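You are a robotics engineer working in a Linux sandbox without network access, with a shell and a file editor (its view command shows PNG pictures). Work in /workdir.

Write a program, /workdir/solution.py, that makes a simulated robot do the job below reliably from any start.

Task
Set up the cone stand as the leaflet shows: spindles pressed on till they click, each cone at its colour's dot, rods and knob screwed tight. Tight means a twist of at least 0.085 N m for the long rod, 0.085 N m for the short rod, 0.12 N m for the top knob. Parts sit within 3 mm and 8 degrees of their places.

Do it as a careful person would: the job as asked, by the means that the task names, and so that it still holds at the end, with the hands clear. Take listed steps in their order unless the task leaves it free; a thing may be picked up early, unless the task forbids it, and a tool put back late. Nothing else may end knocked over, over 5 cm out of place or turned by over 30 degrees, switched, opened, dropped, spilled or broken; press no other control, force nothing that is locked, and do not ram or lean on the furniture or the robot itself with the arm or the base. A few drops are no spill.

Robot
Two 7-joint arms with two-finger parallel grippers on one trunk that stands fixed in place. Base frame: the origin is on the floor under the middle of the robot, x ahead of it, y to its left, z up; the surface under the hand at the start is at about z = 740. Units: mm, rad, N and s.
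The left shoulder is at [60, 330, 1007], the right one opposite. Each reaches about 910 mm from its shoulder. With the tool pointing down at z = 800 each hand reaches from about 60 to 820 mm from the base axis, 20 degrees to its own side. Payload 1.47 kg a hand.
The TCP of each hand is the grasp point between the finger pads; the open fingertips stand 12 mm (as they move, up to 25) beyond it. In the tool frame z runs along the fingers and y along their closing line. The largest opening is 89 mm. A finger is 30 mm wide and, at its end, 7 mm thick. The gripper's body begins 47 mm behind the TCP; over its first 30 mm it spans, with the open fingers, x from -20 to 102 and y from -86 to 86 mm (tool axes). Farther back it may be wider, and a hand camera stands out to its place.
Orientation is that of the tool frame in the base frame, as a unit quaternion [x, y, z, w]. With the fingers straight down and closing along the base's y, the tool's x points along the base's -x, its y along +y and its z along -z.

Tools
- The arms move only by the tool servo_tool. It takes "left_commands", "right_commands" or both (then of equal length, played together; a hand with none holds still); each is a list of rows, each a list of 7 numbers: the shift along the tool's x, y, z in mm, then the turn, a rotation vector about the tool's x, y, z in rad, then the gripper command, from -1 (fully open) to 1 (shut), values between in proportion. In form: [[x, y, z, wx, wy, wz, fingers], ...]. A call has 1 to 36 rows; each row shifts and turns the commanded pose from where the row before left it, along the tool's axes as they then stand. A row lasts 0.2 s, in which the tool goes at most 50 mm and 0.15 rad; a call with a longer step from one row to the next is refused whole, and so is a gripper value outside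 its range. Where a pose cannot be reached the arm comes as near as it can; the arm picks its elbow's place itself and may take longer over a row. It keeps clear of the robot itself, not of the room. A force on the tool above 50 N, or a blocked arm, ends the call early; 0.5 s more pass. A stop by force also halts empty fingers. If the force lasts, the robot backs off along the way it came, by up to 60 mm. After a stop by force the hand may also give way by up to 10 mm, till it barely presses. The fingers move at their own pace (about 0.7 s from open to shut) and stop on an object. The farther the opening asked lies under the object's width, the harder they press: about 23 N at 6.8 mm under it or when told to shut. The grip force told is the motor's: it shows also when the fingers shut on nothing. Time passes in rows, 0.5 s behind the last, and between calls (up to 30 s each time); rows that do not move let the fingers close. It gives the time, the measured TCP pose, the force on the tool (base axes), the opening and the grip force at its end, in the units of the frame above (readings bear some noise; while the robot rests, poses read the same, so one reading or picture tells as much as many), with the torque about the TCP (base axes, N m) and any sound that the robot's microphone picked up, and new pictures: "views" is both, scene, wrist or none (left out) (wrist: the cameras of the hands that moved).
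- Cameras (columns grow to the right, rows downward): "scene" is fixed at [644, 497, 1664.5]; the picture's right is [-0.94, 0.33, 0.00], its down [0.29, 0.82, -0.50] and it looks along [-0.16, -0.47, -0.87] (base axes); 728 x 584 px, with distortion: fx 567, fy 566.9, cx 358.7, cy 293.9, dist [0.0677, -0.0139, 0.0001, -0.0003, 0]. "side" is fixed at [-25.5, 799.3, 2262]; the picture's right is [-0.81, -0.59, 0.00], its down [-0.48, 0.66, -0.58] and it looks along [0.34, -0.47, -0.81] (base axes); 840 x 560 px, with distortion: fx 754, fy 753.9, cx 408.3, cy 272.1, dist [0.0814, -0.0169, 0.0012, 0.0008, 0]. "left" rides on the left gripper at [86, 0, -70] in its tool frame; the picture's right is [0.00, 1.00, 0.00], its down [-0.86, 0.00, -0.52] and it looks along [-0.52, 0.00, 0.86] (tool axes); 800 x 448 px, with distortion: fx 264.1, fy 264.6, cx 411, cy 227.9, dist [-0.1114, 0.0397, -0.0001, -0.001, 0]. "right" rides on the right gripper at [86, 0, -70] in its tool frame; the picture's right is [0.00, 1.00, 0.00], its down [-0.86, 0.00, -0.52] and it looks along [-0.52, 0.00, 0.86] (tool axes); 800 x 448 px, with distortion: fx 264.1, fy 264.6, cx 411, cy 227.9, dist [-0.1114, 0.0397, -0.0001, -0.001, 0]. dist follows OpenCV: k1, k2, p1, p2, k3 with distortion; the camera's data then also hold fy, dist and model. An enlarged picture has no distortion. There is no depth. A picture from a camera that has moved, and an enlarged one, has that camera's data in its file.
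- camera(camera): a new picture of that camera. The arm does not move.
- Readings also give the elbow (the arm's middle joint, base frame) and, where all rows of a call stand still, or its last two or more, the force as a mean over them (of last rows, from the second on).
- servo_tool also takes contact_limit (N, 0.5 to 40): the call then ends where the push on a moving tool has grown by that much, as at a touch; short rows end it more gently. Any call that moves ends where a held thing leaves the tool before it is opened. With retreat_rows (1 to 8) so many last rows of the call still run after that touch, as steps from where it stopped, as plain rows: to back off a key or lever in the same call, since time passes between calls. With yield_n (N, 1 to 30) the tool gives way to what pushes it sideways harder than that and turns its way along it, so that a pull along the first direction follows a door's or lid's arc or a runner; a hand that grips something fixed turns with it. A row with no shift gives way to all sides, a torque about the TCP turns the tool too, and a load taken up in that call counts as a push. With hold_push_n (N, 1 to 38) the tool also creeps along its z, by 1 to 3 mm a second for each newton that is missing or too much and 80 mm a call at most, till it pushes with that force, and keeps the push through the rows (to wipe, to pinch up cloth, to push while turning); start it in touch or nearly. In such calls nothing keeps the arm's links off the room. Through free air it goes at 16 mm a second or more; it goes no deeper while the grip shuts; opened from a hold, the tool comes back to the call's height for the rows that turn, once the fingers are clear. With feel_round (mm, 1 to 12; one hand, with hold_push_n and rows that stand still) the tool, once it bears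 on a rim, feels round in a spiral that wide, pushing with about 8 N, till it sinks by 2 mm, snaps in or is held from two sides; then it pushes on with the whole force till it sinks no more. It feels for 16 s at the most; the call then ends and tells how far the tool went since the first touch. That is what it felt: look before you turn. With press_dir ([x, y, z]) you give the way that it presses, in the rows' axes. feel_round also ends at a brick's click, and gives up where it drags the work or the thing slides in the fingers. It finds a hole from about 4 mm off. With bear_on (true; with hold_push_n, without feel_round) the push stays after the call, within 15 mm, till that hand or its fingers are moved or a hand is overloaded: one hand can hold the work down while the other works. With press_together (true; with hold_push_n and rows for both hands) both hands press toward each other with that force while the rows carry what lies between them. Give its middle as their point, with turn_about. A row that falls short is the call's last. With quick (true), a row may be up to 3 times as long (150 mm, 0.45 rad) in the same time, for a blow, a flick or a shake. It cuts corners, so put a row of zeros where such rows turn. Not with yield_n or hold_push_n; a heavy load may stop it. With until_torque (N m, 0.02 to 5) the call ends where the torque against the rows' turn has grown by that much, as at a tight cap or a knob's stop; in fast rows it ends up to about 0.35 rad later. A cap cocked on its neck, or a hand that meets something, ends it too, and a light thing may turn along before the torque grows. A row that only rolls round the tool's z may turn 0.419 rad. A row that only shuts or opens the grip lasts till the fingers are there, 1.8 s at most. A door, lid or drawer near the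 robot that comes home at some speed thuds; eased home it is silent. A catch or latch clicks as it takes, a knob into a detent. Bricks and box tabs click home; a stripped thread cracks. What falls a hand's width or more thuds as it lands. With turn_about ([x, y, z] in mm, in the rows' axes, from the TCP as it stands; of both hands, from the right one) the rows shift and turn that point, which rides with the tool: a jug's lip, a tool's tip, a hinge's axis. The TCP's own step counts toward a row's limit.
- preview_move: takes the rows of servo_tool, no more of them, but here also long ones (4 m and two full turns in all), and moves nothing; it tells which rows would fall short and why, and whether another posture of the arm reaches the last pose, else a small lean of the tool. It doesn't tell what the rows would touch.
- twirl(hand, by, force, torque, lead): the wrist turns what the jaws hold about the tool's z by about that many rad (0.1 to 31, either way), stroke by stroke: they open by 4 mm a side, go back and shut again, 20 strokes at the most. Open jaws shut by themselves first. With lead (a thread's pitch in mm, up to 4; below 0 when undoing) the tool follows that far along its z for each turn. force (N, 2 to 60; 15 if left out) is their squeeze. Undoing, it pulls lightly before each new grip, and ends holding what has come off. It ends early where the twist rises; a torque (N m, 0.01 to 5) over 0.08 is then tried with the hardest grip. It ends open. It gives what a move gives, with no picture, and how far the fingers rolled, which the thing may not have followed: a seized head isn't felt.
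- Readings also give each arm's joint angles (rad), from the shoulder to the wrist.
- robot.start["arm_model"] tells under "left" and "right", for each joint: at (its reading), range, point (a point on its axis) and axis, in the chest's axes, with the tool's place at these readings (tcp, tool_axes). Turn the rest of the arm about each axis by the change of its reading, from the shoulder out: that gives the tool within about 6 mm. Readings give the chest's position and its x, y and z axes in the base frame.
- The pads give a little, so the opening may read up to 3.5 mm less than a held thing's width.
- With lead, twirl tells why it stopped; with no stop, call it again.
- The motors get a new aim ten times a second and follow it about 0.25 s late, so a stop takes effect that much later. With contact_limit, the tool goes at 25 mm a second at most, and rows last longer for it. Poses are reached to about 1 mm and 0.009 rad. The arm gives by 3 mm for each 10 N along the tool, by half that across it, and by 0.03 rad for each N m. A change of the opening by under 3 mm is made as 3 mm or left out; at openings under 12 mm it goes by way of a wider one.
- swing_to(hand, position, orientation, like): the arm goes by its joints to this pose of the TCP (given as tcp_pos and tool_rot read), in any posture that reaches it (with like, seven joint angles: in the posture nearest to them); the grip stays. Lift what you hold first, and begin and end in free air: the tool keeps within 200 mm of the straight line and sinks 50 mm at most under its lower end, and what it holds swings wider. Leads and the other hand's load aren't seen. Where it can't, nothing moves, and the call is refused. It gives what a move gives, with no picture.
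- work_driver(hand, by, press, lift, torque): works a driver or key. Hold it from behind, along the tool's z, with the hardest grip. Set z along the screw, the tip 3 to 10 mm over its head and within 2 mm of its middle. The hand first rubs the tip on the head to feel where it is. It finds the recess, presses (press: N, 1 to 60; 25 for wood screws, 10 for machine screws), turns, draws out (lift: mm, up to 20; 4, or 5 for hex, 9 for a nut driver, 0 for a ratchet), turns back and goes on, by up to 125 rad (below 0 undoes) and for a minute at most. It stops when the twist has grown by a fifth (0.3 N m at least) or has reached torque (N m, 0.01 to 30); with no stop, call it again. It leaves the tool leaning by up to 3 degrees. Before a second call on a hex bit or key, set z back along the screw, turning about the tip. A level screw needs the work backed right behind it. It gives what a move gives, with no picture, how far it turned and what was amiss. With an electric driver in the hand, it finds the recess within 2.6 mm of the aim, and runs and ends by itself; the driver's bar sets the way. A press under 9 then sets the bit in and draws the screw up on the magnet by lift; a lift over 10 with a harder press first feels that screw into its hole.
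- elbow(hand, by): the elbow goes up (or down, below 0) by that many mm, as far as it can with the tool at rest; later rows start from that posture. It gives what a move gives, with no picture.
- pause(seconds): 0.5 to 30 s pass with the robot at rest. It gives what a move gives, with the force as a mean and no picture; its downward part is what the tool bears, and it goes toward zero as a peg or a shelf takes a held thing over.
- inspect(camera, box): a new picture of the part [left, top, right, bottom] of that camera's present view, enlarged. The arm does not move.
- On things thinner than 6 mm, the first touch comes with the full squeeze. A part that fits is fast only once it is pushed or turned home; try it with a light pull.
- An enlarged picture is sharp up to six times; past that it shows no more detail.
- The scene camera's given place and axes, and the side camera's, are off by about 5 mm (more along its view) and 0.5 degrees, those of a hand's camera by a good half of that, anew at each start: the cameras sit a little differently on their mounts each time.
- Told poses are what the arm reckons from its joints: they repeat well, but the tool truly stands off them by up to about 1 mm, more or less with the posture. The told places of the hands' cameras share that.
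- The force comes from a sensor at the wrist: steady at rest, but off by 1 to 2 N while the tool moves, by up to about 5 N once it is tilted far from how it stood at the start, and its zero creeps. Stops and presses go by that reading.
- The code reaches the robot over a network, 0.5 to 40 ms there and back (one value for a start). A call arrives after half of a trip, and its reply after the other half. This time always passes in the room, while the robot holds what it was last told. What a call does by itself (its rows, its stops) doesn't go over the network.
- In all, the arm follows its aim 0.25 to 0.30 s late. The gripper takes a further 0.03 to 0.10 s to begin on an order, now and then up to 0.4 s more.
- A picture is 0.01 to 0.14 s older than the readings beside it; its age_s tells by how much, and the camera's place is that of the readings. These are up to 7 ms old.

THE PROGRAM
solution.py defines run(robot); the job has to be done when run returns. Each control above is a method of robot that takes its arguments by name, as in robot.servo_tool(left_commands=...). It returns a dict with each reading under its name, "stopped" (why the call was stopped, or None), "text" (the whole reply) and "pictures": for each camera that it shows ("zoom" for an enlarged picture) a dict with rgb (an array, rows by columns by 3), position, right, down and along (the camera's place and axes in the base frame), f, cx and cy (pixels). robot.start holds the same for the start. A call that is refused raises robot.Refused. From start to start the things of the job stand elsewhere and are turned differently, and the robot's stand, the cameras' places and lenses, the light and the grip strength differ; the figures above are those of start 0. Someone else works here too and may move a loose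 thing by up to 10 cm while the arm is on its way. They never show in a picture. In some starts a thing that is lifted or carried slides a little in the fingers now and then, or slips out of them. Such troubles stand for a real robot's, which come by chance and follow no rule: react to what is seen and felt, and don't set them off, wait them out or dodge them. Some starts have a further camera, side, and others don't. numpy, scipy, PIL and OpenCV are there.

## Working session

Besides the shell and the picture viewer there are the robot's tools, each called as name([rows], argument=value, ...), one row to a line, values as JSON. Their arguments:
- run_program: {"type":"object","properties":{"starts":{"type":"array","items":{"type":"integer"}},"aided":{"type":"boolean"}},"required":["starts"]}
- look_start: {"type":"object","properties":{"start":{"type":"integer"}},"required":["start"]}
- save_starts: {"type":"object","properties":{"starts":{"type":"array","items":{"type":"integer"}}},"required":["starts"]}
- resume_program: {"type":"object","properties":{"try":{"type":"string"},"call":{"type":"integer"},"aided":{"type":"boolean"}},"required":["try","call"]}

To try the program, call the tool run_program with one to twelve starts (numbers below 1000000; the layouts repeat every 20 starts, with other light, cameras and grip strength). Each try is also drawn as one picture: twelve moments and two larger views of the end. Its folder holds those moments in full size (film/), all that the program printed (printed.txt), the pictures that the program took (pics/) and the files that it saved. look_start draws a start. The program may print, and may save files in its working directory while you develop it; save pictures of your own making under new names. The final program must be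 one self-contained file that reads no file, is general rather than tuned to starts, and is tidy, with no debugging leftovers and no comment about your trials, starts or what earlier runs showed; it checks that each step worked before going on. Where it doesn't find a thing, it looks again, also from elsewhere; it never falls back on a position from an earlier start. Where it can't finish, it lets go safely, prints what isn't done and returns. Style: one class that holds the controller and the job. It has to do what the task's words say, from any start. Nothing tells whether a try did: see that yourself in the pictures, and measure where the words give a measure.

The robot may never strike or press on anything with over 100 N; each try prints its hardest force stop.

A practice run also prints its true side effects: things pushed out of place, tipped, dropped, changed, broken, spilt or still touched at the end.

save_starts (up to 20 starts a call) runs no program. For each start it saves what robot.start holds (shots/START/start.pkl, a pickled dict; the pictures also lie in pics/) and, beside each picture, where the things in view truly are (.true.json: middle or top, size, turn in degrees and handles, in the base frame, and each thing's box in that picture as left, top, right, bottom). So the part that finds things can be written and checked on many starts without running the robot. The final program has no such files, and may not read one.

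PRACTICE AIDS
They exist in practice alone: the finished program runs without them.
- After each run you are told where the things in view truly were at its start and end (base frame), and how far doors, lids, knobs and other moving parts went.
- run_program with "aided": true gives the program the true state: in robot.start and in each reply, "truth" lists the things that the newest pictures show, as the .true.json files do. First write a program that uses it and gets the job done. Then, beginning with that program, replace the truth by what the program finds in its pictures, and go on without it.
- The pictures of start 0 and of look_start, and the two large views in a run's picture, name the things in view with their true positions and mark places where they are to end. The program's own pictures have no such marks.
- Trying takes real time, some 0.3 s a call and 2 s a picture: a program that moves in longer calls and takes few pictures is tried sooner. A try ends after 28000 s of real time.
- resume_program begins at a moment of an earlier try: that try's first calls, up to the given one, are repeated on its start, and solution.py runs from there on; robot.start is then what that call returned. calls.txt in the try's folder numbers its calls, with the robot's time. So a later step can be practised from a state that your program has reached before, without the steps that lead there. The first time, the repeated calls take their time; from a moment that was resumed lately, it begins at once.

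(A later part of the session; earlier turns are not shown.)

run_program(starts=[8,9,10,11,12,13,14,15], aided=true)

```text
start 8: the program ran to its end; ended at 1861 s after 1439 calls; force stops 0; side effects: none; picture: runs/022_start8/film.png
truly, at the start (base frame, mm): cone stand base middle [596.0, -135.0, 752.0], turned -89.0 degrees; cone pad middle [444.0, 278.0, 750.0], turned -96.0 degrees; cone holder middle [551.0, 259.0, 763.0], turned 102.0 degrees; yellow thread cone middle [618.0, -463.0, 793.0], turned -83.0 degrees; cone pad middle [436.0, 200.0, 750.0], turned -96.0 degrees; cone holder middle [694.0, 240.0, 757.0], turned -78.0 degrees; red thread cone middle [600.0, -308.0, 793.0], turned -83.0 degrees; cone pad middle [427.0, 123.0, 750.0], turned -96.0 degrees; cone holder middle [587.0, 180.0, 763.0], turned -171.0 degrees; green thread cone middle [627.0, -541.0, 793.0], turned -83.0 degrees; cone pad middle [419.0, 45.0, 750.0], turned -96.0 degrees; cone holder middle [516.0, 19.0, 763.0], turned 45.0 degrees; blue thread cone middle [609.0, -386.0, 793.0], turned -83.0 degrees; thread guide ring middle [478.0, -511.0, 755.0], turned -83.0 degrees; cone spindle middle [613.0, 260.0, 752.0], turned -161.0 degrees; cone spindle middle [514.0, 189.0, 752.0], turned 165.0 degrees
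truly, at the end (base frame, mm): cone stand base middle [596.0, -135.0, 752.0], turned -89.0 degrees; cone pad middle [546.0, -87.0, 758.0], turned 63.0 degrees; cone holder middle [546.0, -86.0, 783.0], turned 67.0 degrees; yellow thread cone middle [547.0, -85.0, 810.0], turned -84.0 degrees; cone pad middle [644.0, -85.0, 758.0], turned -76.0 degrees; cone holder middle [548.0, -184.0, 783.0], turned -119.0 degrees; red thread cone middle [548.0, -184.0, 810.0], turned -73.0 degrees; cone pad middle [645.0, -184.0, 758.0], turned -87.0 degrees; cone holder middle [646.0, -184.0, 783.0], turned 159.0 degrees; green thread cone middle [645.0, -86.0, 810.0], turned -163.0 degrees; cone pad middle [547.0, -185.0, 758.0], turned -155.0 degrees; cone holder middle [644.0, -86.0, 783.0], turned 26.0 degrees; blue thread cone middle [646.0, -184.0, 810.0], turned 26.0 degrees; thread guide ring middle [596.0, -135.0, 920.0], turned -95.0 degrees; cone spindle middle [547.0, -185.0, 783.0], turned 166.0 degrees; cone spindle middle [645.0, -183.0, 783.0], turned 85.0 degrees
Trouble: the right camera can't be calibrated.
Trouble: the right camera can't be calibrated.
Trouble: the right camera can't be calibrated.
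The cone stand is set up.
calls 1439 views 243 real 1095

start 9: the program ran to its end; ended at 749 s after 625 calls; force stops 0; side effects: none; picture: runs/022_start9/film.png
truly, at the start (base frame, mm): cone stand base middle [507.0, 15.0, 752.0], turned -90.0 degrees; cone pad middle [355.0, 412.0, 750.0], turned -90.0 degrees; cone holder middle [435.0, 412.0, 763.0], turned -90.0 degrees; yellow thread cone middle [493.0, -311.0, 793.0], turned -85.0 degrees; cone pad middle [355.0, 334.0, 750.0], turned -90.0 degrees; cone holder middle [435.0, 334.0, 763.0], turned -90.0 degrees; red thread cone middle [598.0, -136.0, 787.0], turned -106.0 degrees; cone pad middle [355.0, 256.0, 750.0], turned -90.0 degrees; cone holder middle [602.0, 270.0, 757.0], turned -106.0 degrees; green thread cone middle [500.0, -388.0, 793.0], turned -85.0 degrees; cone pad middle [355.0, 178.0, 750.0], turned -90.0 degrees; cone holder middle [449.0, 218.0, 763.0], turned -141.0 degrees; blue thread cone middle [485.0, -233.0, 793.0], turned -85.0 degrees; thread guide ring middle [351.0, -355.0, 755.0], turned -85.0 degrees; cone spindle middle [495.0, 419.0, 752.0], turned 104.0 degrees; cone spindle middle [485.0, 372.0, 752.0], turned 157.0 degrees
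truly, at the end (base frame, mm): cone stand base middle [507.0, 15.0, 752.0], turned -90.0 degrees; cone pad middle [458.0, 64.0, 758.0], turned 169.0 degrees; cone holder middle [435.0, 412.0, 763.0], turned -90.0 degrees; yellow thread cone middle [493.0, -311.0, 793.0], turned -85.0 degrees; cone pad middle [555.0, 64.0, 758.0], turned -130.0 degrees; cone holder middle [435.0, 334.0, 763.0], turned -90.0 degrees; red thread cone middle [598.0, -136.0, 787.0], turned -106.0 degrees; cone pad middle [556.0, -34.0, 758.0], turned -130.0 degrees; cone holder middle [649.0, 296.0, 757.0], turned -106.0 degrees; green thread cone middle [500.0, -388.0, 793.0], turned -85.0 degrees; cone pad middle [458.0, -34.0, 758.0], turned -140.0 degrees; cone holder middle [556.0, -33.0, 783.0], turned -151.0 degrees; blue thread cone middle [485.0, -233.0, 793.0], turned -85.0 degrees; thread guide ring middle [351.0, -355.0, 755.0], turned -85.0 degrees; cone spindle middle [458.0, -34.0, 783.0], turned 143.0 degrees; cone spindle middle [556.0, 64.0, 783.0], turned 128.0 degrees
Trouble: the holder isn't where it was.
                  ~~~~~~~~~~~~~~^^^^
  File "solution.py", line 1272, in survey
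    world.loose = find_parts(views, world, [resting] if resting else [], wanted, lost)
                  ~~~~~~~~~~^^^^^^^^^^^^^^^^^^^^^^^^^^^^^^^^^^^^^^^^^^^^^^^^^^^^^^^^^^
  File "solution.py", line 690, in find_parts
    poses = resting_poses(kind, rarity) if rarity < 2 or kind == lost else []
            ~~~~~~~~~~~~~^^^^^^^^^^^^^^
  File "solution.py", line 500, in resting_poses
    ways += [(90, 9), (78, 0), (62, 0)] * (length < 40) + [(-90, 9), (-70, 0)] * (kind in ("holder", "knob"))
            ~~~~~~~~~~~~~~~~~~~~~~~~~~~~^~~~~~~~~~~~~~~
TypeError: can't multiply sequence by non-int of type 'numpy.bool'

calls 625 views 111 real 569

start 10: the program ran to its end; ended at 355 s after 305 calls; force stops 0; side effects: none; picture: runs/022_start10/film.png
truly, at the start (base frame, mm): cone stand base middle [560.0, 10.0, 752.0], turned -97.0 degrees; cone pad middle [405.0, 412.0, 750.0], turned -90.0 degrees; cone holder middle [553.0, 424.0, 763.0], turned -45.0 degrees; yellow thread cone middle [735.0, -309.0, 787.0], turned 84.0 degrees; cone pad middle [405.0, 334.0, 750.0], turned -90.0 degrees; cone holder middle [572.0, 366.0, 763.0], turned -103.0 degrees; red thread cone middle [529.0, -177.0, 793.0], turned -93.0 degrees; cone pad middle [405.0, 256.0, 750.0], turned -90.0 degrees; cone holder middle [647.0, 356.0, 757.0], turned -61.0 degrees; green thread cone middle [516.0, -411.0, 793.0], turned -93.0 degrees; cone pad middle [405.0, 178.0, 750.0], turned -90.0 degrees; cone holder middle [485.0, 178.0, 763.0], turned -90.0 degrees; blue thread cone middle [627.0, -203.0, 787.0], turned -114.0 degrees; thread guide ring middle [373.0, -356.0, 755.0], turned -93.0 degrees; cone spindle middle [691.0, 420.0, 746.0], turned 123.0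 degrees; cone spindle middle [670.0, 279.0, 746.0], turned 13.0 degrees
truly, at the end (base frame, mm): cone stand base middle [560.0, 10.0, 752.0], turned -97.0 degrees; cone pad middle [405.0, 412.0, 750.0], turned -90.0 degrees; cone holder middle [553.0, 424.0, 763.0], turned -45.0 degrees; yellow thread cone middle [735.0, -309.0, 787.0], turned 84.0 degrees; cone pad middle [405.0, 334.0, 750.0], turned -90.0 degrees; cone holder middle [572.0, 366.0, 763.0], turned -103.0 degrees; red thread cone middle [529.0, -177.0, 793.0], turned -93.0 degrees; cone pad middle [405.0, 256.0, 750.0], turned -90.0 degrees; cone holder middle [647.0, 356.0, 757.0], turned -61.0 degrees; green thread cone middle [516.0, -411.0, 793.0], turned -93.0 degrees; cone pad middle [405.0, 178.0, 750.0], turned -90.0 degrees; cone holder middle [485.0, 178.0, 763.0], turned -90.0 degrees; blue thread cone middle [627.0, -203.0, 787.0], turned -114.0 degrees; thread guide ring middle [373.0, -356.0, 755.0], turned -93.0 degrees; cone spindle middle [715.0, 403.0, 746.0], turned 162.0 degrees; cone spindle middle [670.0, 279.0, 746.0], turned 13.0 degrees
Trouble: the spindle slipped out of the fingers.
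                  ~~~~~~~~~~~~~~^^^^
  File "solution.py", line 1272, in survey
    world.loose = find_parts(views, world, [resting] if resting else [], wanted, lost)
                  ~~~~~~~~~~^^^^^^^^^^^^^^^^^^^^^^^^^^^^^^^^^^^^^^^^^^^^^^^^^^^^^^^^^^
  File "solution.py", line 690, in find_parts
    poses = resting_poses(kind, rarity) if rarity < 2 or kind == lost else []
            ~~~~~~~~~~~~~^^^^^^^^^^^^^^
  File "solution.py", line 500, in resting_poses
    ways += [(90, 9), (78, 0), (62, 0)] * (length < 40) + [(-90, 9), (-70, 0)] * (kind in ("holder", "knob"))
            ~~~~~~~~~~~~~~~~~~~~~~~~~~~~^~~~~~~~~~~~~~~
TypeError: can't multiply sequence by non-int of type 'numpy.bool'

calls 305 views 72 real 313

start 11: the program ran to its end; ended at 1338 s after 972 calls; force stops 1, the hardest at 50 N; side effects: none; picture: runs/022_start11/film.png
truly, at the start (base frame, mm): cone stand base middle [507.0, -35.0, 752.0], turned -90.0 degrees; cone pad middle [355.0, 362.0, 750.0], turned -90.0 degrees; cone holder middle [440.0, 350.0, 763.0], turned -5.0 degrees; yellow thread cone middle [477.0, -359.0, 793.0], turned -95.0 degrees; cone pad middle [355.0, 284.0, 750.0], turned -90.0 degrees; cone holder middle [589.0, 303.0, 757.0], turned -172.0 degrees; red thread cone middle [599.0, -192.0, 787.0], turned 64.0 degrees; cone pad middle [355.0, 206.0, 750.0], turned -90.0 degrees; cone holder middle [465.0, 214.0, 763.0], turned 174.0 degrees; green thread cone middle [471.0, -437.0, 793.0], turned -95.0 degrees; cone pad middle [355.0, 128.0, 750.0], turned -90.0 degrees; cone holder middle [435.0, 128.0, 763.0], turned -90.0 degrees; blue thread cone middle [483.0, -282.0, 793.0], turned -95.0 degrees; thread guide ring middle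 [330.0, -379.0, 755.0], turned -95.0 degrees; cone spindle middle [505.0, 362.0, 775.0], turned -90.0 degrees; cone spindle middle [497.0, 255.0, 752.0], turned -36.0 degrees
truly, at the end (base frame, mm): cone stand base middle [506.0, -36.0, 752.0], turned -90.0 degrees; cone pad middle [457.0, 13.0, 758.0], turned 140.0 degrees; cone holder middle [457.0, 14.0, 783.0], turned -47.0 degrees; yellow thread cone middle [457.0, 13.0, 810.0], turned -104.0 degrees; cone pad middle [457.0, -84.0, 758.0], turned -140.0 degrees; cone holder middle [554.0, -85.0, 783.0], turned 148.0 degrees; red thread cone middle [457.0, -86.0, 810.0], turned 114.0 degrees; cone pad middle [555.0, -86.0, 758.0], turned -62.0 degrees; cone holder middle [456.0, -85.0, 783.0], turned 144.0 degrees; green thread cone middle [555.0, 12.0, 810.0], turned 175.0 degrees; cone pad middle [556.0, 13.0, 758.0], turned -140.0 degrees; cone holder middle [555.0, 13.0, 783.0], turned -90.0 degrees; blue thread cone middle [553.0, -85.0, 810.0], turned -94.0 degrees; thread guide ring middle [506.0, -35.0, 920.0], turned -97.0 degrees; cone spindle middle [555.0, -85.0, 783.0], turned -140.0 degrees; cone spindle middle [457.0, -84.0, 783.0], turned 134.0 degrees
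The cone stand is set up.
calls 971 views 123 real 938

start 12: the program ran to its end; ended at 771 s after 618 calls; force stops 0; side effects: none; picture: runs/022_start12/film.png
truly, at the start (base frame, mm): cone stand base middle [659.0, -87.0, 752.0], turned -93.0 degrees; cone pad middle [494.0, 309.0, 750.0], turned -88.0 degrees; cone holder middle [574.0, 312.0, 763.0], turned -88.0 degrees; yellow thread cone middle [797.0, -404.0, 787.0], turned 168.0 degrees; cone pad middle [497.0, 231.0, 750.0], turned -88.0 degrees; cone holder middle [743.0, 264.0, 757.0], turned 70.0 degrees; red thread cone middle [629.0, -251.0, 793.0], turned 36.0 degrees; cone pad middle [499.0, 153.0, 750.0], turned -88.0 degrees; cone holder middle [568.0, 264.0, 763.0], turned 95.0 degrees; green thread cone middle [656.0, -497.0, 793.0], turned -92.0 degrees; cone pad middle [501.0, 75.0, 750.0], turned -88.0 degrees; cone holder middle [604.0, 88.0, 763.0], turned 46.0 degrees; blue thread cone middle [728.0, -313.0, 787.0], turned 133.0 degrees; thread guide ring middle [513.0, -445.0, 755.0], turned -92.0 degrees; cone spindle middle [644.0, 314.0, 775.0], turned -88.0 degrees; cone spindle middle [741.0, 178.0, 746.0], turned -19.0 degrees
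truly, at the end (base frame, mm): cone stand base middle [659.0, -87.0, 752.0], turned -93.0 degrees; cone pad middle [612.0, -34.0, 758.0], turned 61.0 degrees; cone holder middle [574.0, 312.0, 763.0], turned -88.0 degrees; yellow thread cone middle [797.0, -404.0, 787.0], turned 168.0 degrees; cone pad middle [710.0, -40.0, 758.0], turned -69.0 degrees; cone holder middle [705.0, -138.0, 783.0], turned 61.0 degrees; red thread cone middle [629.0, -251.0, 793.0], turned 36.0 degrees; cone pad middle [705.0, -138.0, 758.0], turned -68.0 degrees; cone holder middle [508.0, 289.0, 763.0], turned 92.0 degrees; green thread cone middle [656.0, -497.0, 793.0], turned -92.0 degrees; cone pad middle [607.0, -133.0, 758.0], turned -158.0 degrees; cone holder middle [710.0, -40.0, 783.0], turned 68.0 degrees; blue thread cone middle [728.0, -313.0, 787.0], turned 133.0 degrees; thread guide ring middle [513.0, -445.0, 755.0], turned -92.0 degrees; cone spindle middle [710.0, -40.0, 783.0], turned -167.0 degrees; cone spindle middle [705.0, -138.0, 783.0], turned 98.0 degrees
Trouble: the fingers missed the holder.
                  ~~~~~~~~~~~~~~^^^^
  File "solution.py", line 1272, in survey
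    world.loose = find_parts(views, world, [resting] if resting else [], wanted, lost)
                  ~~~~~~~~~~^^^^^^^^^^^^^^^^^^^^^^^^^^^^^^^^^^^^^^^^^^^^^^^^^^^^^^^^^^
  File "solution.py", line 690, in find_parts
    poses = resting_poses(kind, rarity) if rarity < 2 or kind == lost else []
            ~~~~~~~~~~~~~^^^^^^^^^^^^^^
  File "solution.py", line 500, in resting_poses
    ways += [(90, 9), (78, 0), (62, 0)] * (length < 40) + [(-90, 9), (-70, 0)] * (kind in ("holder", "knob"))
            ~~~~~~~~~~~~~~~~~~~~~~~~~~~~^~~~~~~~~~~~~~~
TypeError: can't multiply sequence by non-int of type 'numpy.bool'

calls 618 views 110 real 539

start 13: the program ran to its end; ended at 1277 s after 949 calls; force stops 0; side effects: none; picture: runs/022_start13/film.png
truly, at the start (base frame, mm): cone stand base middle [499.0, 16.0, 752.0], turned -89.0 degrees; cone pad middle [320.0, 414.0, 750.0], turned -88.0 degrees; cone holder middle [400.0, 417.0, 763.0], turned -88.0 degrees; yellow thread cone middle [611.0, -294.0, 787.0], turned 118.0 degrees; cone pad middle [322.0, 336.0, 750.0], turned -88.0 degrees; cone holder middle [477.0, 242.0, 763.0], turned 27.0 degrees; red thread cone middle [517.0, -148.0, 793.0], turned -90.0 degrees; cone pad middle [325.0, 258.0, 750.0], turned -88.0 degrees; cone holder middle [405.0, 261.0, 763.0], turned -88.0 degrees; green thread cone middle [517.0, -382.0, 793.0], turned -90.0 degrees; cone pad middle [327.0, 180.0, 750.0], turned -88.0 degrees; cone holder middle [407.0, 183.0, 763.0], turned -88.0 degrees; blue thread cone middle [611.0, -202.0, 787.0], turned -96.0 degrees; thread guide ring middle [392.0, -349.0, 755.0], turned 165.0 degrees; cone spindle middle [470.0, 419.0, 775.0], turned -88.0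 degrees; cone spindle middle [561.0, 361.0, 746.0], turned 120.0 degrees
truly, at the end (base frame, mm): cone stand base middle [499.0, 16.0, 752.0], turned -89.0 degrees; cone pad middle [448.0, 64.0, 758.0], turned 151.0 degrees; cone holder middle [449.0, 64.0, 783.0], turned -129.0 degrees; yellow thread cone middle [450.0, 64.0, 810.0], turned 108.0 degrees; cone pad middle [450.0, -34.0, 758.0], turned -128.0 degrees; cone holder middle [548.0, -33.0, 783.0], turned -3.0 degrees; red thread cone middle [452.0, -34.0, 810.0], turned -100.0 degrees; cone pad middle [547.0, 66.0, 758.0], turned 93.0 degrees; cone holder middle [451.0, -34.0, 783.0], turned -118.0 degrees; green thread cone middle [547.0, 66.0, 810.0], turned 160.0 degrees; cone pad middle [548.0, -32.0, 758.0], turned -148.0 degrees; cone holder middle [547.0, 66.0, 783.0], turned -99.0 degrees; blue thread cone middle [548.0, -32.0, 810.0], turned 15.0 degrees; thread guide ring middle [499.0, 16.0, 920.0], turned 144.0 degrees; cone spindle middle [450.0, -34.0, 783.0], turned -141.0 degrees; cone spindle middle [547.0, 66.0, 783.0], turned 141.0 degrees
The cone stand is set up.
calls 949 views 120 real 915

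start 14: the program ran to its end; ended at 1110 s after 853 calls; force stops 0; side effects: none; picture: runs/022_start14/film.png
truly, at the start (base frame, mm): cone stand base middle [498.0, -125.0, 752.0], turned -88.0 degrees; cone pad middle [349.0, 267.0, 750.0], turned -91.0 degrees; cone holder middle [429.0, 265.0, 763.0], turned -91.0 degrees; yellow thread cone middle [601.0, -453.0, 787.0], turned -165.0 degrees; cone pad middle [347.0, 189.0, 750.0], turned -91.0 degrees; cone holder middle [428.0, 94.0, 763.0], turned 81.0 degrees; red thread cone middle [572.0, -284.0, 787.0], turned -101.0 degrees; cone pad middle [345.0, 111.0, 750.0], turned -91.0 degrees; cone holder middle [599.0, 95.0, 757.0], turned 110.0 degrees; green thread cone middle [465.0, -547.0, 793.0], turned -88.0 degrees; cone pad middle [344.0, 33.0, 750.0], turned -91.0 degrees; cone holder middle [424.0, 31.0, 763.0], turned -91.0 degrees; blue thread cone middle [660.0, -363.0, 787.0], turned -176.0 degrees; thread guide ring middle [318.0, -505.0, 755.0], turned -88.0 degrees; cone spindle middle [499.0, 263.0, 775.0], turned -91.0 degrees; cone spindle middle [623.0, 227.0, 746.0], turned 132.0 degrees
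truly, at the end (base frame, mm): cone stand base middle [497.0, -125.0, 752.0], turned -88.0 degrees; cone pad middle [447.0, -78.0, 758.0], turned 39.0 degrees; cone holder middle [446.0, -78.0, 783.0], turned 96.0 degrees; yellow thread cone middle [601.0, -453.0, 787.0], turned -165.0 degrees; cone pad middle [545.0, -75.0, 758.0], turned -132.0 degrees; cone holder middle [548.0, -173.0, 783.0], turned 62.0 degrees; red thread cone middle [572.0, -284.0, 787.0], turned -101.0 degrees; cone pad middle [548.0, -173.0, 758.0], turned 39.0 degrees; cone holder middle [545.0, -75.0, 783.0], turned 101.0 degrees; green thread cone middle [465.0, -547.0, 793.0], turned -88.0 degrees; cone pad middle [450.0, -176.0, 758.0], turned -167.0 degrees; cone holder middle [450.0, -176.0, 783.0], turned -111.0 degrees; blue thread cone middle [661.0, -366.0, 787.0], turned -179.0 degrees; thread guide ring middle [318.0, -505.0, 755.0], turned -88.0 degrees; cone spindle middle [450.0, -176.0, 783.0], turned -128.0 degrees; cone spindle middle [548.0, -173.0, 783.0], turned 135.0 degrees
Trouble: the cone slipped out of the fingers.
                  ~~~~~~~~~~~~~~^^^^
  File "solution.py", line 1272, in survey
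    world.loose = find_parts(views, world, [resting] if resting else [], wanted, lost)
                  ~~~~~~~~~~^^^^^^^^^^^^^^^^^^^^^^^^^^^^^^^^^^^^^^^^^^^^^^^^^^^^^^^^^^
  File "solution.py", line 690, in find_parts
    poses = resting_poses(kind, rarity) if rarity < 2 or kind == lost else []
            ~~~~~~~~~~~~~^^^^^^^^^^^^^^
  File "solution.py", line 500, in resting_poses
    ways += [(90, 9), (78, 0), (62, 0)] * (length < 40) + [(-90, 9), (-70, 0)] * (kind in ("holder", "knob"))
            ~~~~~~~~~~~~~~~~~~~~~~~~~~~~^~~~~~~~~~~~~~~
TypeError: can't multiply sequence by non-int of type 'numpy.bool'

calls 853 views 125 real 787

start 15: the program ran to its end; ended at 1421 s after 1059 calls; force stops 0; side effects: none; picture: runs/022_start15/film.png
truly, at the start (base frame, mm): cone stand base middle [598.0, -41.0, 752.0], turned -94.0 degrees; cone pad middle [452.0, 377.0, 750.0], turned -94.0 degrees; cone holder middle [511.0, 363.0, 763.0], turned 103.0 degrees; yellow thread cone middle [624.0, -359.0, 793.0], turned -91.0 degrees; cone pad middle [447.0, 299.0, 750.0], turned -94.0 degrees; cone holder middle [700.0, 225.0, 757.0], turned -39.0 degrees; red thread cone middle [630.0, -217.0, 793.0], turned -90.0 degrees; cone pad middle [432.0, 226.0, 750.0], turned -128.0 degrees; cone holder middle [610.0, 324.0, 763.0], turned 169.0 degrees; green thread cone middle [622.0, -437.0, 793.0], turned -91.0 degrees; cone pad middle [436.0, 143.0, 750.0], turned -94.0 degrees; cone holder middle [512.0, 159.0, 763.0], turned -99.0 degrees; blue thread cone middle [625.0, -281.0, 793.0], turned -91.0 degrees; thread guide ring middle [478.0, -387.0, 755.0], turned -91.0 degrees; cone spindle middle [687.0, 369.0, 746.0], turned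 8.0 degrees; cone spindle middle [576.0, 273.0, 752.0], turned -13.0 degrees
truly, at the end (base frame, mm): cone stand base middle [594.0, -41.0, 752.0], turned -93.0 degrees; cone pad middle [548.0, 11.0, 758.0], turned 160.0 degrees; cone holder middle [547.0, 11.0, 783.0], turned 75.0 degrees; yellow thread cone middle [547.0, 10.0, 810.0], turned -81.0 degrees; cone pad middle [542.0, -87.0, 758.0], turned -103.0 degrees; cone holder middle [645.0, 6.0, 783.0], turned -60.0 degrees; red thread cone middle [544.0, -87.0, 810.0], turned -129.0 degrees; cone pad middle [641.0, -92.0, 758.0], turned -67.0 degrees; cone holder middle [543.0, -87.0, 783.0], turned 129.0 degrees; green thread cone middle [646.0, 5.0, 810.0], turned -161.0 degrees; cone pad middle [645.0, 5.0, 758.0], turned -101.0 degrees; cone holder middle [641.0, -92.0, 783.0], turned -98.0 degrees; blue thread cone middle [640.0, -93.0, 810.0], turned -41.0 degrees; thread guide ring middle [594.0, -41.0, 920.0], turned -101.0 degrees; cone spindle middle [547.0, 11.0, 783.0], turned 110.0 degrees; cone spindle middle [645.0, 6.0, 783.0], turned 153.0 degrees
The cone stand is set up.
calls 1059 views 129 real 1009
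```

```bash
cd /workdir && ls && wc -l src/*.py && cat mk.sh && cat src/a_vision.py
```

```text
__pycache__
cal.py
cal1.pkl
dev.py
devtail.py
e1.py
e2.py
e3.py
e4.py
ed.py
end.py
lg
lib.py
mk.sh
mont.py
o0.txt
o1.txt
pics
runs
shapefit.py
shots
solution.py
src
src_019
start0
t0.py
t1.py
t10.py
t11.py
t12.py
t13.py
t14.py
t2.py
t3.py
t4.py
t5.py
t6.py
t7.py
t8.py
t9.py
viz.py
vw.py
x.py
  428 src/a_vision.py
  278 src/a_wfind.py
  298 src/b_arm.py
  196 src/c_base.py
  512 src/d_job.py
 1712 total
#!/bin/bash
# mk.sh dev [resume-state]  |  mk.sh final
cd /workdir
if [ "$1" = final ]; then cat src/*.py > solution.py; else cat src/*.py devtail.py > solution.py; echo "RESUME='/workdir/$2'" >> solution.py; [ -n "$3" ] && cat $3 >> solution.py; fi
python3 -m py_compile solution.py && python3 -c "import solution"
"""Sets up the thread cone stand: spindles, pads, holders, rods, cones, guide ring and knob.

Lengths are in mm and angles in rad, in the robot's base frame unless said otherwise.
A round part's pose is the middle of its foot and the direction of its axis.
"""
from functools import partial
from itertools import permutations, product
from types import SimpleNamespace as Record

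import cv2
import numpy as np
from scipy.ndimage import gaussian_filter1d
from scipy.optimize import least_squares
from scipy.spatial.transform import Rotation

UP = np.array([0.0, 0.0, 1.0])
DEG = np.pi / 180
WHOLE = (-np.inf, np.inf)

# ---------------------------------------------------------------- the kit

PLATE_HALF, PLATE_CORNER, PLATE_THICK = 90.0, 12.0, 14.0
STUD_OFFSET, DOT_OFFSET, DOT_RADIUS = 49.2, 77.2, 7.8
CORNERS = np.array([[1.0, 1, 0], [-1, 1, 0], [-1, -1, 0], [1, -1, 0]])
COLOURS = ("green", "yellow", "red", "blue")
TRAY_FLOOR, TRAY_RIM, RIM_WIDTH = 6.0, 10.5, 4.0
TRAY_HALVES = ((115.5, 153.5), (135.5, 153.5))
RING_RADIUS, RING_WIRE = 68.4, 1.6

# Profiles as (radius, height, edge that shows from every side), from the foot's axis round to the top's.
PROFILES = {
    "stud": [(9, 0, 0), (3, 0, 1), (3, 6.9, 0), (1.9, 8, 1), (0, 8, 0)],
    "centre stud": [(9, 0, 0), (3, 0, 1), (3, 8.9, 0), (1.9, 10, 1), (0, 10, 0)],
    "spindle": [(3.1, 8, 0), (3.1, 0.8, 1), (3.9, 0, 0), (7.3, 0, 0), (8, 0.7, 1), (8, 11.3, 1), (7.3, 12, 0),
                (4, 12, 0), (4, 56.5, 0), (2.7, 58, 1), (0, 58, 0)],
    "pad": [(8.7, 4, 0), (8.7, 0, 0), (25.2, 0, 0), (26, 0.8, 0), (26, 8.2, 0), (25.2, 9, 0), (8.9, 9, 1), (8.7, 4, 0)],
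    "holder": [(4.4, 20, 0), (4.4, 0, 1), (16.7, 0, 0), (12.7, 34, 0), (4.4, 34, 1), (4.4, 20, 0)],
    "long rod": [(3, 8, 0), (3, 0, 1), (8.4, 0, 0), (9, 0.6, 0), (9, 94.5, 1), (8.5, 95, 0), (3, 95, 0),
                 (3, 103.8, 0), (1.9, 105, 0), (0, 105, 0)],
    "short rod": [(3, 8, 0), (3, 0, 0), (8.4, 0, 0), (9, 0.6, 0), (9, 62.2, 0), (8.5, 62.8, 0), (3, 62.8, 1),
                  (3, 87.8, 0), (1.9, 89, 1), (0, 89, 0)],
    "cone": [(20, 20, 0), (23, 0, 1), (25, 0, 0), (25, 3, 0), (24.6, 4.6, 1), (17, 85.7, 0), (10.5, 85.7, 1),
             (9.3, 94, 0), (7.9, 94, 1), (7.9, 80, 0)],
    "ring": [(3.4, 9, 0), (3.4, 0, 1), (10.4, 0, 0), (11, 0.6, 0), (11, 17.4, 1), (10.4, 18, 0), (4.2, 18, 1), (3.4, 17, 0)],
    "knob": [(3, 5, 0), (3, 0, 1), (9.5, 0, 0), (9.5, 6.2, 0), (14, 6.2, 0), (14, 15.8, 0), (12.1, 18, 1), (0, 18, 0)],
}
LYING_SLOPES = {"spindle": (-4,), "holder": (-7,), "long rod": (0,), "short rod": (0,), "cone": (-5,), "knob": (0, 33)}
LIGHTNESS = {"spindle": (0.15, 1.5), "pad": (0, 0.45), "holder": (0.4, 2), "long rod": (0.15, 1.5), "short rod": (0, 0.4),
             "ring": (0.3, 2), "knob": (0, 0.4)}
SURE = {"cone": 0.7, "ring": 0.7, "pad": 0.7, "holder": 0.66, "short rod": 0.66, "knob": 0.68, "long rod": 0.58, "spindle": 0.55}


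def unit(v):
    return v / np.linalg.norm(v, axis=-1, keepdims=True)


def turn(vector):
    return Rotation.from_rotvec(np.array(vector, float)).as_matrix()


def turn_vector(matrix):
    return Rotation.from_matrix(matrix).as_rotvec()


def swing(a, b):
    """The least turn that takes direction a to direction b."""
    cross = np.cross(a, b)
    size = np.linalg.norm(cross)
    return np.eye(3) if size < 1e-9 else turn(cross / size * np.arctan2(size, a @ b))


def frame_about(axis):
    """A turn that takes the upright to some direction."""
    return swing(UP, axis) if axis[2] > -0.9 else swing(-UP, axis) @ np.diag([1.0, -1, -1])


def heading(yaw):
    return np.array([np.cos(yaw), np.sin(yaw), 0.0])


def angle(a, b):
    return float(np.arccos(np.clip(unit(a) @ unit(b), -1, 1)))


def wrapped(a, period=2 * np.pi):
    return (a + period / 2) % period - period / 2


def build_shape(profile):
    """Samples a profile's circles and flanks once, so that contours are quick to draw."""
    points = np.array(profile, float)
    steps = np.diff(points[:, :2], axis=0)
    normals = unit(np.c_[steps[:, 1], -steps[:, 0]])
    circles, flanks = [], []
    for i in range(1, len(points) - 1):
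        r, h, marked = points[i]
        convex = steps[i - 1, 0] * steps[i, 1] - steps[i - 1, 1] * steps[i, 0] > 0
        count = int(np.clip(r * 3.2, 16, 56))
        if convex or marked:
            circles += [(r, h, t, marked, *normals[i - 1], *normals[i])
                        for t in (np.arange(count) + 0.5) * 2 * np.pi / count]
        if steps[i, 1] > 4:
            count = int(np.clip(steps[i, 1] / 2.2, 4, 22))
            flanks += [(*(points[i, :2] + w * steps[i]), side, steps[i, 0] / steps[i, 1])
                       for w in (np.arange(count) + 0.5) / count for side in (1, -1)]
    rising = np.flatnonzero(steps[:, 1] > 0)
    outer = np.concatenate([points[i:i + 2, :2] + [[0, 1e-4], [0, 0]] for i in rising])
    return Record(circles=np.array(circles).T, flanks=np.array(flanks).T, radii=outer[:, 0], heights=outer[:, 1],
                  length=outer[-1, 1], radius=outer[:, 0].max())


SHAPES = {kind: build_shape(profile) for kind, profile in PROFILES.items()}


def radius_at(kind, height):
    return np.interp(height, SHAPES[kind].heights, SHAPES[kind].radii, left=0, right=0)


def part(kind, foot, axis=UP, **more):
    """A thing and its pose. `spoke` is the direction of one of the ring's spokes; `cover` lists what may hide it;
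    `shown` gives the heights between which it is looked at; `play` is how unsure its height is."""
    usual = {"spoke": np.zeros(3), "colour": None, "cover": (), "shown": WHOLE, "play": 0.0, "parts": (), "score": 0.0}
    return Record(kind=kind, foot=np.array(foot, float), axis=np.array(axis, float), **{**usual, **more})


def moved(thing, **changes):
    return Record(**{**vars(thing), **changes})


def carried(thing, position, axes):
    """A thing given in a frame, seen from outside that frame."""
    return moved(thing, foot=position + axes @ thing.foot, axis=axes @ thing.axis, spoke=axes @ thing.spoke)


def point_on(thing, height):
    return thing.foot + np.multiply.outer(height, thing.axis)


def middle(thing):
    return point_on(thing, SHAPES[thing.kind].length / 2 if thing.kind in SHAPES else 0)


def on_plate(plate, local):
    return plate.foot + np.asarray(local) @ turn(UP * plate.yaw).T


def parts_on(plate):
    return [carried(thing, plate.foot, turn(UP * plate.yaw)) for thing in plate.parts]


def distance_to(thing, points):
    """About how far some points are from a part; 0 inside it."""
    height = (points - thing.foot) @ thing.axis
    nearest = np.clip(height, 0.01, SHAPES[thing.kind].length - 0.01)
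    outward = np.linalg.norm(points - point_on(thing, height), axis=-1) - radius_at(thing.kind, nearest)
    return np.hypot(np.maximum(outward, 0), height - nearest)


def unhidden(points, tangents, eye, things):
    """Those points of a contour that none of some parts hides from an eye."""
    for thing in things:
        rays = points[:, None] + unit(eye - points)[:, None] * np.arange(3, 180, 4.0)[:, None]
        shown = distance_to(thing, rays).min(axis=1) > 0.5
        points, tangents = points[shown], tangents[shown]
    return points, tangents


def circle(radius, count):
    t = (np.arange(count) + 0.5) * 2 * np.pi / count
    out = np.c_[np.cos(t), np.sin(t), 0 * t]
    return radius * out, np.cross(UP, out)


def plate_contour(plate, eye):
    """The plate's dots, those of its top edges that face away from the eye, and the cones on it."""
    rim, along = circle(DOT_RADIUS, 20)
    points, tangents = [rim + c * DOT_OFFSET for c in CORNERS], [along] * 4
    local_eye = turn(UP * plate.yaw).T @ (eye - plate.foot)
    for out in map(heading, np.arange(4) * np.pi / 2):
        if local_eye @ out < PLATE_HALF - 10:
            side = np.cross(UP, out)
            points.append(out * (PLATE_HALF - 0.3) + np.outer(np.linspace(-66, 66, 6), side))
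            tangents.append(np.tile(side, (6, 1)))
    cones = [thing for thing in parts_on(plate) if thing.kind == "cone"]
    flat = unhidden(on_plate(plate, np.vstack(points)), np.vstack(tangents) @ turn(UP * plate.yaw).T, eye, cones)
    return tuple(map(np.vstack, zip(flat, *[[column[::4] for column in contour(cone, eye)] for cone in cones])))


def rim_of(tray, margin, count):
    """Points and tangents along the top of a tray's rim, at some distance outward from its inner edge."""
    corners = on_plate(tray, CORNERS * np.r_[tray.half + margin, 0] + UP * (TRAY_RIM - TRAY_FLOOR))
    sides = np.roll(corners, -1, axis=0) - corners
    points = corners + ((np.arange(count) + 0.5) / count)[:, None, None] * sides
    return points.reshape(-1, 3), np.tile(unit(sides), (count, 1))


def contour(thing, eye):
    """Points and tangents of the edges that a thing shows to an eye."""
    if thing.kind == "tray":
        return tuple(map(np.vstack, zip(rim_of(thing, 0, 13), rim_of(thing, RIM_WIDTH, 4))))
    if thing.kind == "plate":
        return plate_contour(thing, eye)
    if thing.kind == "dot":
        rim, along = circle(DOT_RADIUS, 32)
        return thing.foot + rim, along
    shape = SHAPES[thing.kind]
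    high = (eye - thing.foot) @ thing.axis
    toward = eye - thing.foot - high * thing.axis + [1e-6, 2e-6, 3e-6]
    away = np.linalg.norm(toward)
    frame = np.array([toward / away, np.cross(thing.axis, toward / away), thing.axis])
    r, h, t, marked, r1, h1, r2, h2 = shape.circles
    before, after = (nr * (away * np.cos(t) - r) + nh * (high - h) > 0 for nr, nh in ((r1, h1), (r2, h2)))
    shown = (before != after) | (before & (marked > 0))
    r, h, t = r[shown], h[shown], t[shown]
    points, tangents = [np.c_[r * np.cos(t), r * np.sin(t), h]], [np.c_[-np.sin(t), np.cos(t), 0 * t]]
    r, h, side, slope = shape.flanks
    cos = (r + slope * (high - h)) / away
    sin = side * np.sqrt(np.maximum(1 - cos ** 2, 0))
    points.append(np.c_[r * cos, r * sin, h][abs(cos) < 1])
    tangents.append(np.c_[slope * cos, slope * sin, 1 + 0 * h][abs(cos) < 1])
    if thing.kind == "ring":
        for radius in (RING_RADIUS - RING_WIRE, RING_RADIUS + RING_WIRE):
            rim, along = circle(radius, 24)
            points.append(rim + UP * RING_WIRE)
            tangents.append(along)
        for third in np.arange(3 if thing.spoke.any() else 0) * 2 * np.pi / 3:
            out = turn(UP * third) @ frame @ thing.spoke
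            for side in np.cross(UP, out) * [[RING_WIRE], [-RING_WIRE]]:
                points.append(np.outer(np.linspace(20, 60, 8), out) + side + UP * RING_WIRE)
                tangents.append(np.tile(out, (8, 1)))
    points, tangents = np.vstack(points), np.vstack(tangents)
    rays = points[:, None] + unit([away, 0, high] - points)[:, None] * np.geomspace(1.5, shape.length + 20, 18)[:, None]
    hidden = (np.hypot(rays[..., 0], rays[..., 1]) < radius_at(thing.kind, rays[..., 2]) - 0.2).any(axis=1)
    hidden |= (points[:, 2] < thing.shown[0]) | (points[:, 2] > thing.shown[1])
    return unhidden(thing.foot + points[~hidden] @ frame, unit(tangents[~hidden]) @ frame, eye, thing.cover)


# ---------------------------------------------------------------- pictures

def make_view(picture, fix=np.zeros(6)):
    """An enlarged picture with its camera, the camera's mounting error taken out."""
    u, _, v = np.linalg.svd(np.array([picture["right"], picture["down"], picture["along"]], float))
    axes = turn(fix[3:]) @ u @ v
    lens = np.array([[picture["f"], 0, picture["cx"] - 0.5], [0, picture["f"], picture["cy"] - 0.5], [0, 0, 1]])
    return Record(picture=picture, rgb=np.ascontiguousarray(picture["rgb"]), f=picture["f"], matrix=lens @ axes,
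                  eye=np.array(picture["position"], float) + (u @ v).T @ fix[:3], edges={}, blind=None, smooth=None)


def project(view, points):
    q = (points - view.eye) @ view.matrix.T
    return q[..., :2] / np.maximum(q[..., 2:], 1e-3)


def in_sight(view, pixels, margin=2):
    rows, columns = view.rgb.shape[:2]
    inside = ((pixels >= margin) & (pixels < [columns - margin, rows - margin])).all(axis=-1)
    if view.blind is not None:
        at = np.where(inside[..., None], pixels, 0).astype(int)
        inside &= view.blind[at[..., 1], at[..., 0]] == 0
    return inside


def sample(image, pixels):
    pixels = np.clip(pixels, -9, 9999).astype(np.float32)
    return cv2.remap(image, pixels[..., 0], pixels[..., 1], cv2.INTER_LINEAR, borderMode=cv2.BORDER_REPLICATE)


def colour_at(view, points):
    """The median colour at those of some points that are in sight, or None."""
    pixels = project(view, points)
    pixels = pixels[in_sight(view, pixels)]
    return np.median(sample(view.rgb, pixels[None])[0], axis=0) if len(pixels) >= 0.3 * len(points) else None


def colour_name(rgb):
    if rgb is None or rgb.max() - rgb.min() < 0.2 * rgb.max() + 5:
        return None
    hue = cv2.cvtColor(np.float32([[rgb]]) / 255, cv2.COLOR_RGB2HSV)[0, 0, 0]
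    return "red" if hue < 20 or hue > 320 else "yellow" if hue < 75 else "green" if hue < 180 else "blue"


def edge_maps(view, reach):
    """For eight directions, how clear an edge runs that way within some pixels of each pixel."""
    reach = int(round(reach))
    if None not in view.edges:
        image = cv2.GaussianBlur(np.sqrt(view.rgb.astype(np.float32) + 12) * 22, (0, 0), 0.9)
        gx, gy = (cv2.Sobel(image, cv2.CV_32F, *order, scale=1 / 8) for order in ((1, 0), (0, 1)))
        xx, yy, xy = (cv2.GaussianBlur((a * b).mean(axis=2), (0, 0), 0.8) for a, b in ((gx, gx), (gy, gy), (gx, gy)))
        power = np.hypot(xx - yy, 2 * xy) + 1e-6
        strength = np.sqrt(power)
        strength = np.maximum(strength - 0.8 * cv2.blur(np.minimum(strength, 3), (15, 15)), 0)
        clear = strength ** 2 / (strength ** 2 + 2.0 ** 2) * 255
        cos, sin = (xx - yy) / power, 2 * xy / power
        view.edges[None] = [(clear * np.clip((cos * np.float32(np.cos(t)) + sin * np.float32(np.sin(t)) - 0.6) / 0.3, 0, 1))
                            .astype(np.uint8) for t in np.arange(8) * np.pi / 4]
    if reach not in view.edges:
        disc = cv2.getStructuringElement(cv2.MORPH_ELLIPSE, (2 * reach + 1,) * 2)
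        maps = np.array([cv2.addWeighted(cv2.dilate(m, disc), 0.8, m, 0.2, 0) for m in view.edges[None]])
        maps[:, [0, -1]] = maps[:, :, [0, -1]] = 60
        if view.blind is not None:
            maps[:, view.blind > 0] = 60
        view.edges[reach] = maps
    return view.edges[reach]


def image_normals(view, points, tangents):
    pixels = project(view, points)
    along = unit(project(view, points + 0.1 * tangents) - pixels + 1e-9)
    return pixels, along[:, ::-1] * [1, -1]


def match(view, thing, shifts, tolerance, most=70):
    """How well a thing's contour lies on the picture's edges (0 to 1), for each of many shifts."""
    points, tangents = contour(thing, view.eye)
    if len(points) < 8:
        return np.zeros(len(shifts))
    some = np.linspace(0, len(points) - 1, min(most, len(points))).astype(int)
    _, normals = image_normals(view, points[some], tangents[some])
    maps = edge_maps(view, tolerance * view.f / (50 * round(np.linalg.norm(thing.foot - view.eye) / 50 + 0.5)))
    way = np.round(np.arctan2(normals[:, 1], normals[:, 0]) * 8 / np.pi).astype(np.int32) % 8
    a = ((points[some] - view.eye) @ view.matrix.T).astype(np.float32)
    b = (shifts @ view.matrix.T).astype(np.float32)
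    depth = np.maximum(a[:, 2] + b[:, 2:], 1)
    columns = np.clip((a[:, 0] + b[:, :1]) / depth + 0.5, 0, maps.shape[2] - 1).astype(np.int32)
    rows = np.clip((a[:, 1] + b[:, 1:2]) / depth + 0.5, 0, maps.shape[1] - 1).astype(np.int32)
    return maps.ravel().take((way * maps.shape[1] + rows) * maps.shape[2] + columns).mean(axis=1) / 255


def grid(half, step, first=(1, 0, 0), second=(0, 1, 0)):
    ticks = np.arange(-round(half / step), round(half / step) + 1) * step
    return (ticks[:, None, None] * np.array(first) + ticks[None, :, None] * np.array(second)).reshape(-1, 3).astype(float)


def edge_offsets(view, thing, reach):
    """Contour points in sight, their plane normals, and how far (mm) the nearest clear edge is from each."""
    points, tangents = contour(thing, view.eye)
    pixels, normals = image_normals(view, points, tangents)
    seen = in_sight(view, pixels, 3)
    total = len(points)
    points, tangents, pixels, normals = points[seen], tangents[seen], pixels[seen], normals[seen]
    if len(points) < 6:
        return points[:0], points[:0], np.zeros(0), np.zeros(0), total
    if view.smooth is None:
        view.smooth = np.sqrt(view.rgb.astype(np.float32) + 12) * 22
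    planes = unit(np.cross(tangents, points - view.eye))
    scale = ((project(view, points + 0.1 * planes) - pixels) * normals).sum(axis=1) * 10
    span = max(2.0, reach * np.median(abs(scale)))
    steps = np.arange(-span - 4, span + 4.1, 0.5)
    line = pixels[:, None] + normals[:, None] * steps[:, None]
    profile = sum(sample(view.smooth, line + k * normals[:, None, ::-1] * [1, -1]) for k in (-1.5, 0, 1.5)) / 3
    slope = np.sqrt(((gaussian_filter1d(profile, 1.6, axis=1, order=1) * 2) ** 2).mean(axis=2))
    peak = (slope >= np.roll(slope, 1, 1)) & (slope > np.roll(slope, -1, 1)) & (abs(steps) <= span)
    clear = slope ** 2 / (slope ** 2 + 3.0 ** 2) * peak
    i, j = np.arange(len(points)), (clear * np.exp(-(steps / span) ** 2)).argmax(axis=1)
    a, b, c = slope[i, j - 1], slope[i, j], slope[i, j + 1]
    offsets = steps[j] + 0.25 * np.clip((a - c) / np.minimum(a - 2 * b + c, -1e-6), -1, 1)
    return points, planes, offsets / scale, clear[i, j], total


def refine(views, thing, slack=(9, 9, 9), lean=0.3, reaches=(1.6, 1.1, 0.8, 0.6, 0.5)):
    """Fits a thing to the edges in some views, within about `slack` (mm) and `lean` (rad) of its given pose."""
    stiff = np.diag(0.5 / np.r_[slack, lean, lean, 1.0 if thing.kind == "plate" else lean] ** 2)
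    change = np.zeros(6)
    for reach in reaches:
        centre = middle(thing)
        points, planes, offsets, clear = (np.concatenate(column) for column in
                                          zip(*[edge_offsets(view, thing, reach)[:4] for view in views]))
        rows = np.c_[planes, np.cross(points - centre, planes)]
        step = np.zeros(6)
        for _ in range(4):
            weights = clear / (1 + ((offsets - rows @ step) / (reach * 0.4)) ** 2)
            step = np.linalg.solve(rows.T * weights @ rows + stiff, rows.T * weights @ offsets - stiff @ change)
        change += step
        if thing.kind == "plate":
            thing = moved(thing, foot=thing.foot + step[:3], yaw=thing.yaw + step[5])
        else:
            spin = turn(step[3:])
            thing = moved(thing, foot=centre + step[:3] + spin @ (thing.foot - centre), axis=spin @ thing.axis)
    return moved(thing, score=min(support(view, thing) for view in views))


def support(view, thing):
    """The share of a thing's contour that lies on clear edges."""
    allowed = 0.45 + 0.5 * np.linalg.norm(thing.foot - view.eye) / view.f
    _, _, offsets, clear, total = edge_offsets(view, thing, 1.3 * allowed)
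    return float((np.minimum(clear / 0.4, 1) * (abs(offsets) < allowed)).sum() / max(len(clear), 0.6 * total, 1))


def best_fit(views, guesses, shifts, tolerance):
    """The best of some guessed poses, each tried at many shifts."""
    fits = []
    for guess in guesses:
        scores = np.mean([match(view, guess, shifts, tolerance) for view in views], axis=0)
        fits.append(moved(guess, foot=guess.foot + shifts[scores.argmax()], score=scores.max()))
    return max(fits, key=lambda fit: fit.score)


def search_plate(view, plate, half, yaws):
    """The plate within some distance and turn of where it was thought to be."""
    for step in (4.0, 1.0) if half > 15 else (1.0,):
        plate = best_fit([view], [moved(plate, yaw=plate.yaw + yaw) for yaw in yaws], grid(half, step), 0.7 * step)
        half, yaws = 5, np.arange(-3, 3.1, 0.75) * DEG
    return plate


def seen_dots(view, plate):
    """The plate's dots that show clearly, by the number of their corner."""
    dots = (refine([view], part("dot", place), slack=(3, 3, 0.02), lean=0.001) for place in on_plate(plate, CORNERS * DOT_OFFSET))
    return {i: dot for i, dot in enumerate(dots) if dot.score > 0.75}


def mounting_error(views, plate):
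    """From several views of the plate's dots: the camera's mounting error, the plate's pose and the misfit."""
    sightings = []
    for view in views:
        dots = seen_dots(view, search_plate(view, plate, 14, np.arange(-3, 3.1, 0.75) * DEG))
        if len(dots) >= 2:
            sightings.append((view, list(dots), project(view, np.array([dot.foot for dot in dots.values()]))))

    def misfit(x):
        places = on_plate(moved(plate, foot=x[6:9], yaw=x[9] / 100), CORNERS * DOT_OFFSET)
        rows = [(project(make_view(view.picture, x[:6] / [1, 1, 1, 100, 100, 100]), places[corners]) - pixels).ravel()
                * np.linalg.norm(view.eye - plate.foot) / view.f for view, corners, pixels in sightings]
        return np.concatenate(rows + [x[:6] * [0.1, 0.1, 0.1, 0.4, 0.4, 0.4], [(x[8] - plate.foot[2]) * 0.1]])

    fit = least_squares(misfit, np.r_[np.zeros(6), plate.foot, plate.yaw * 100], loss="soft_l1", f_scale=0.4)
    error = np.sqrt(np.mean(fit.fun[:-7] ** 2)) if len(sightings) >= 4 else np.inf
    return fit.x[:6] / [1, 1, 1, 100, 100, 100], moved(plate, foot=fit.x[6:9], yaw=fit.x[9] / 100), error
```

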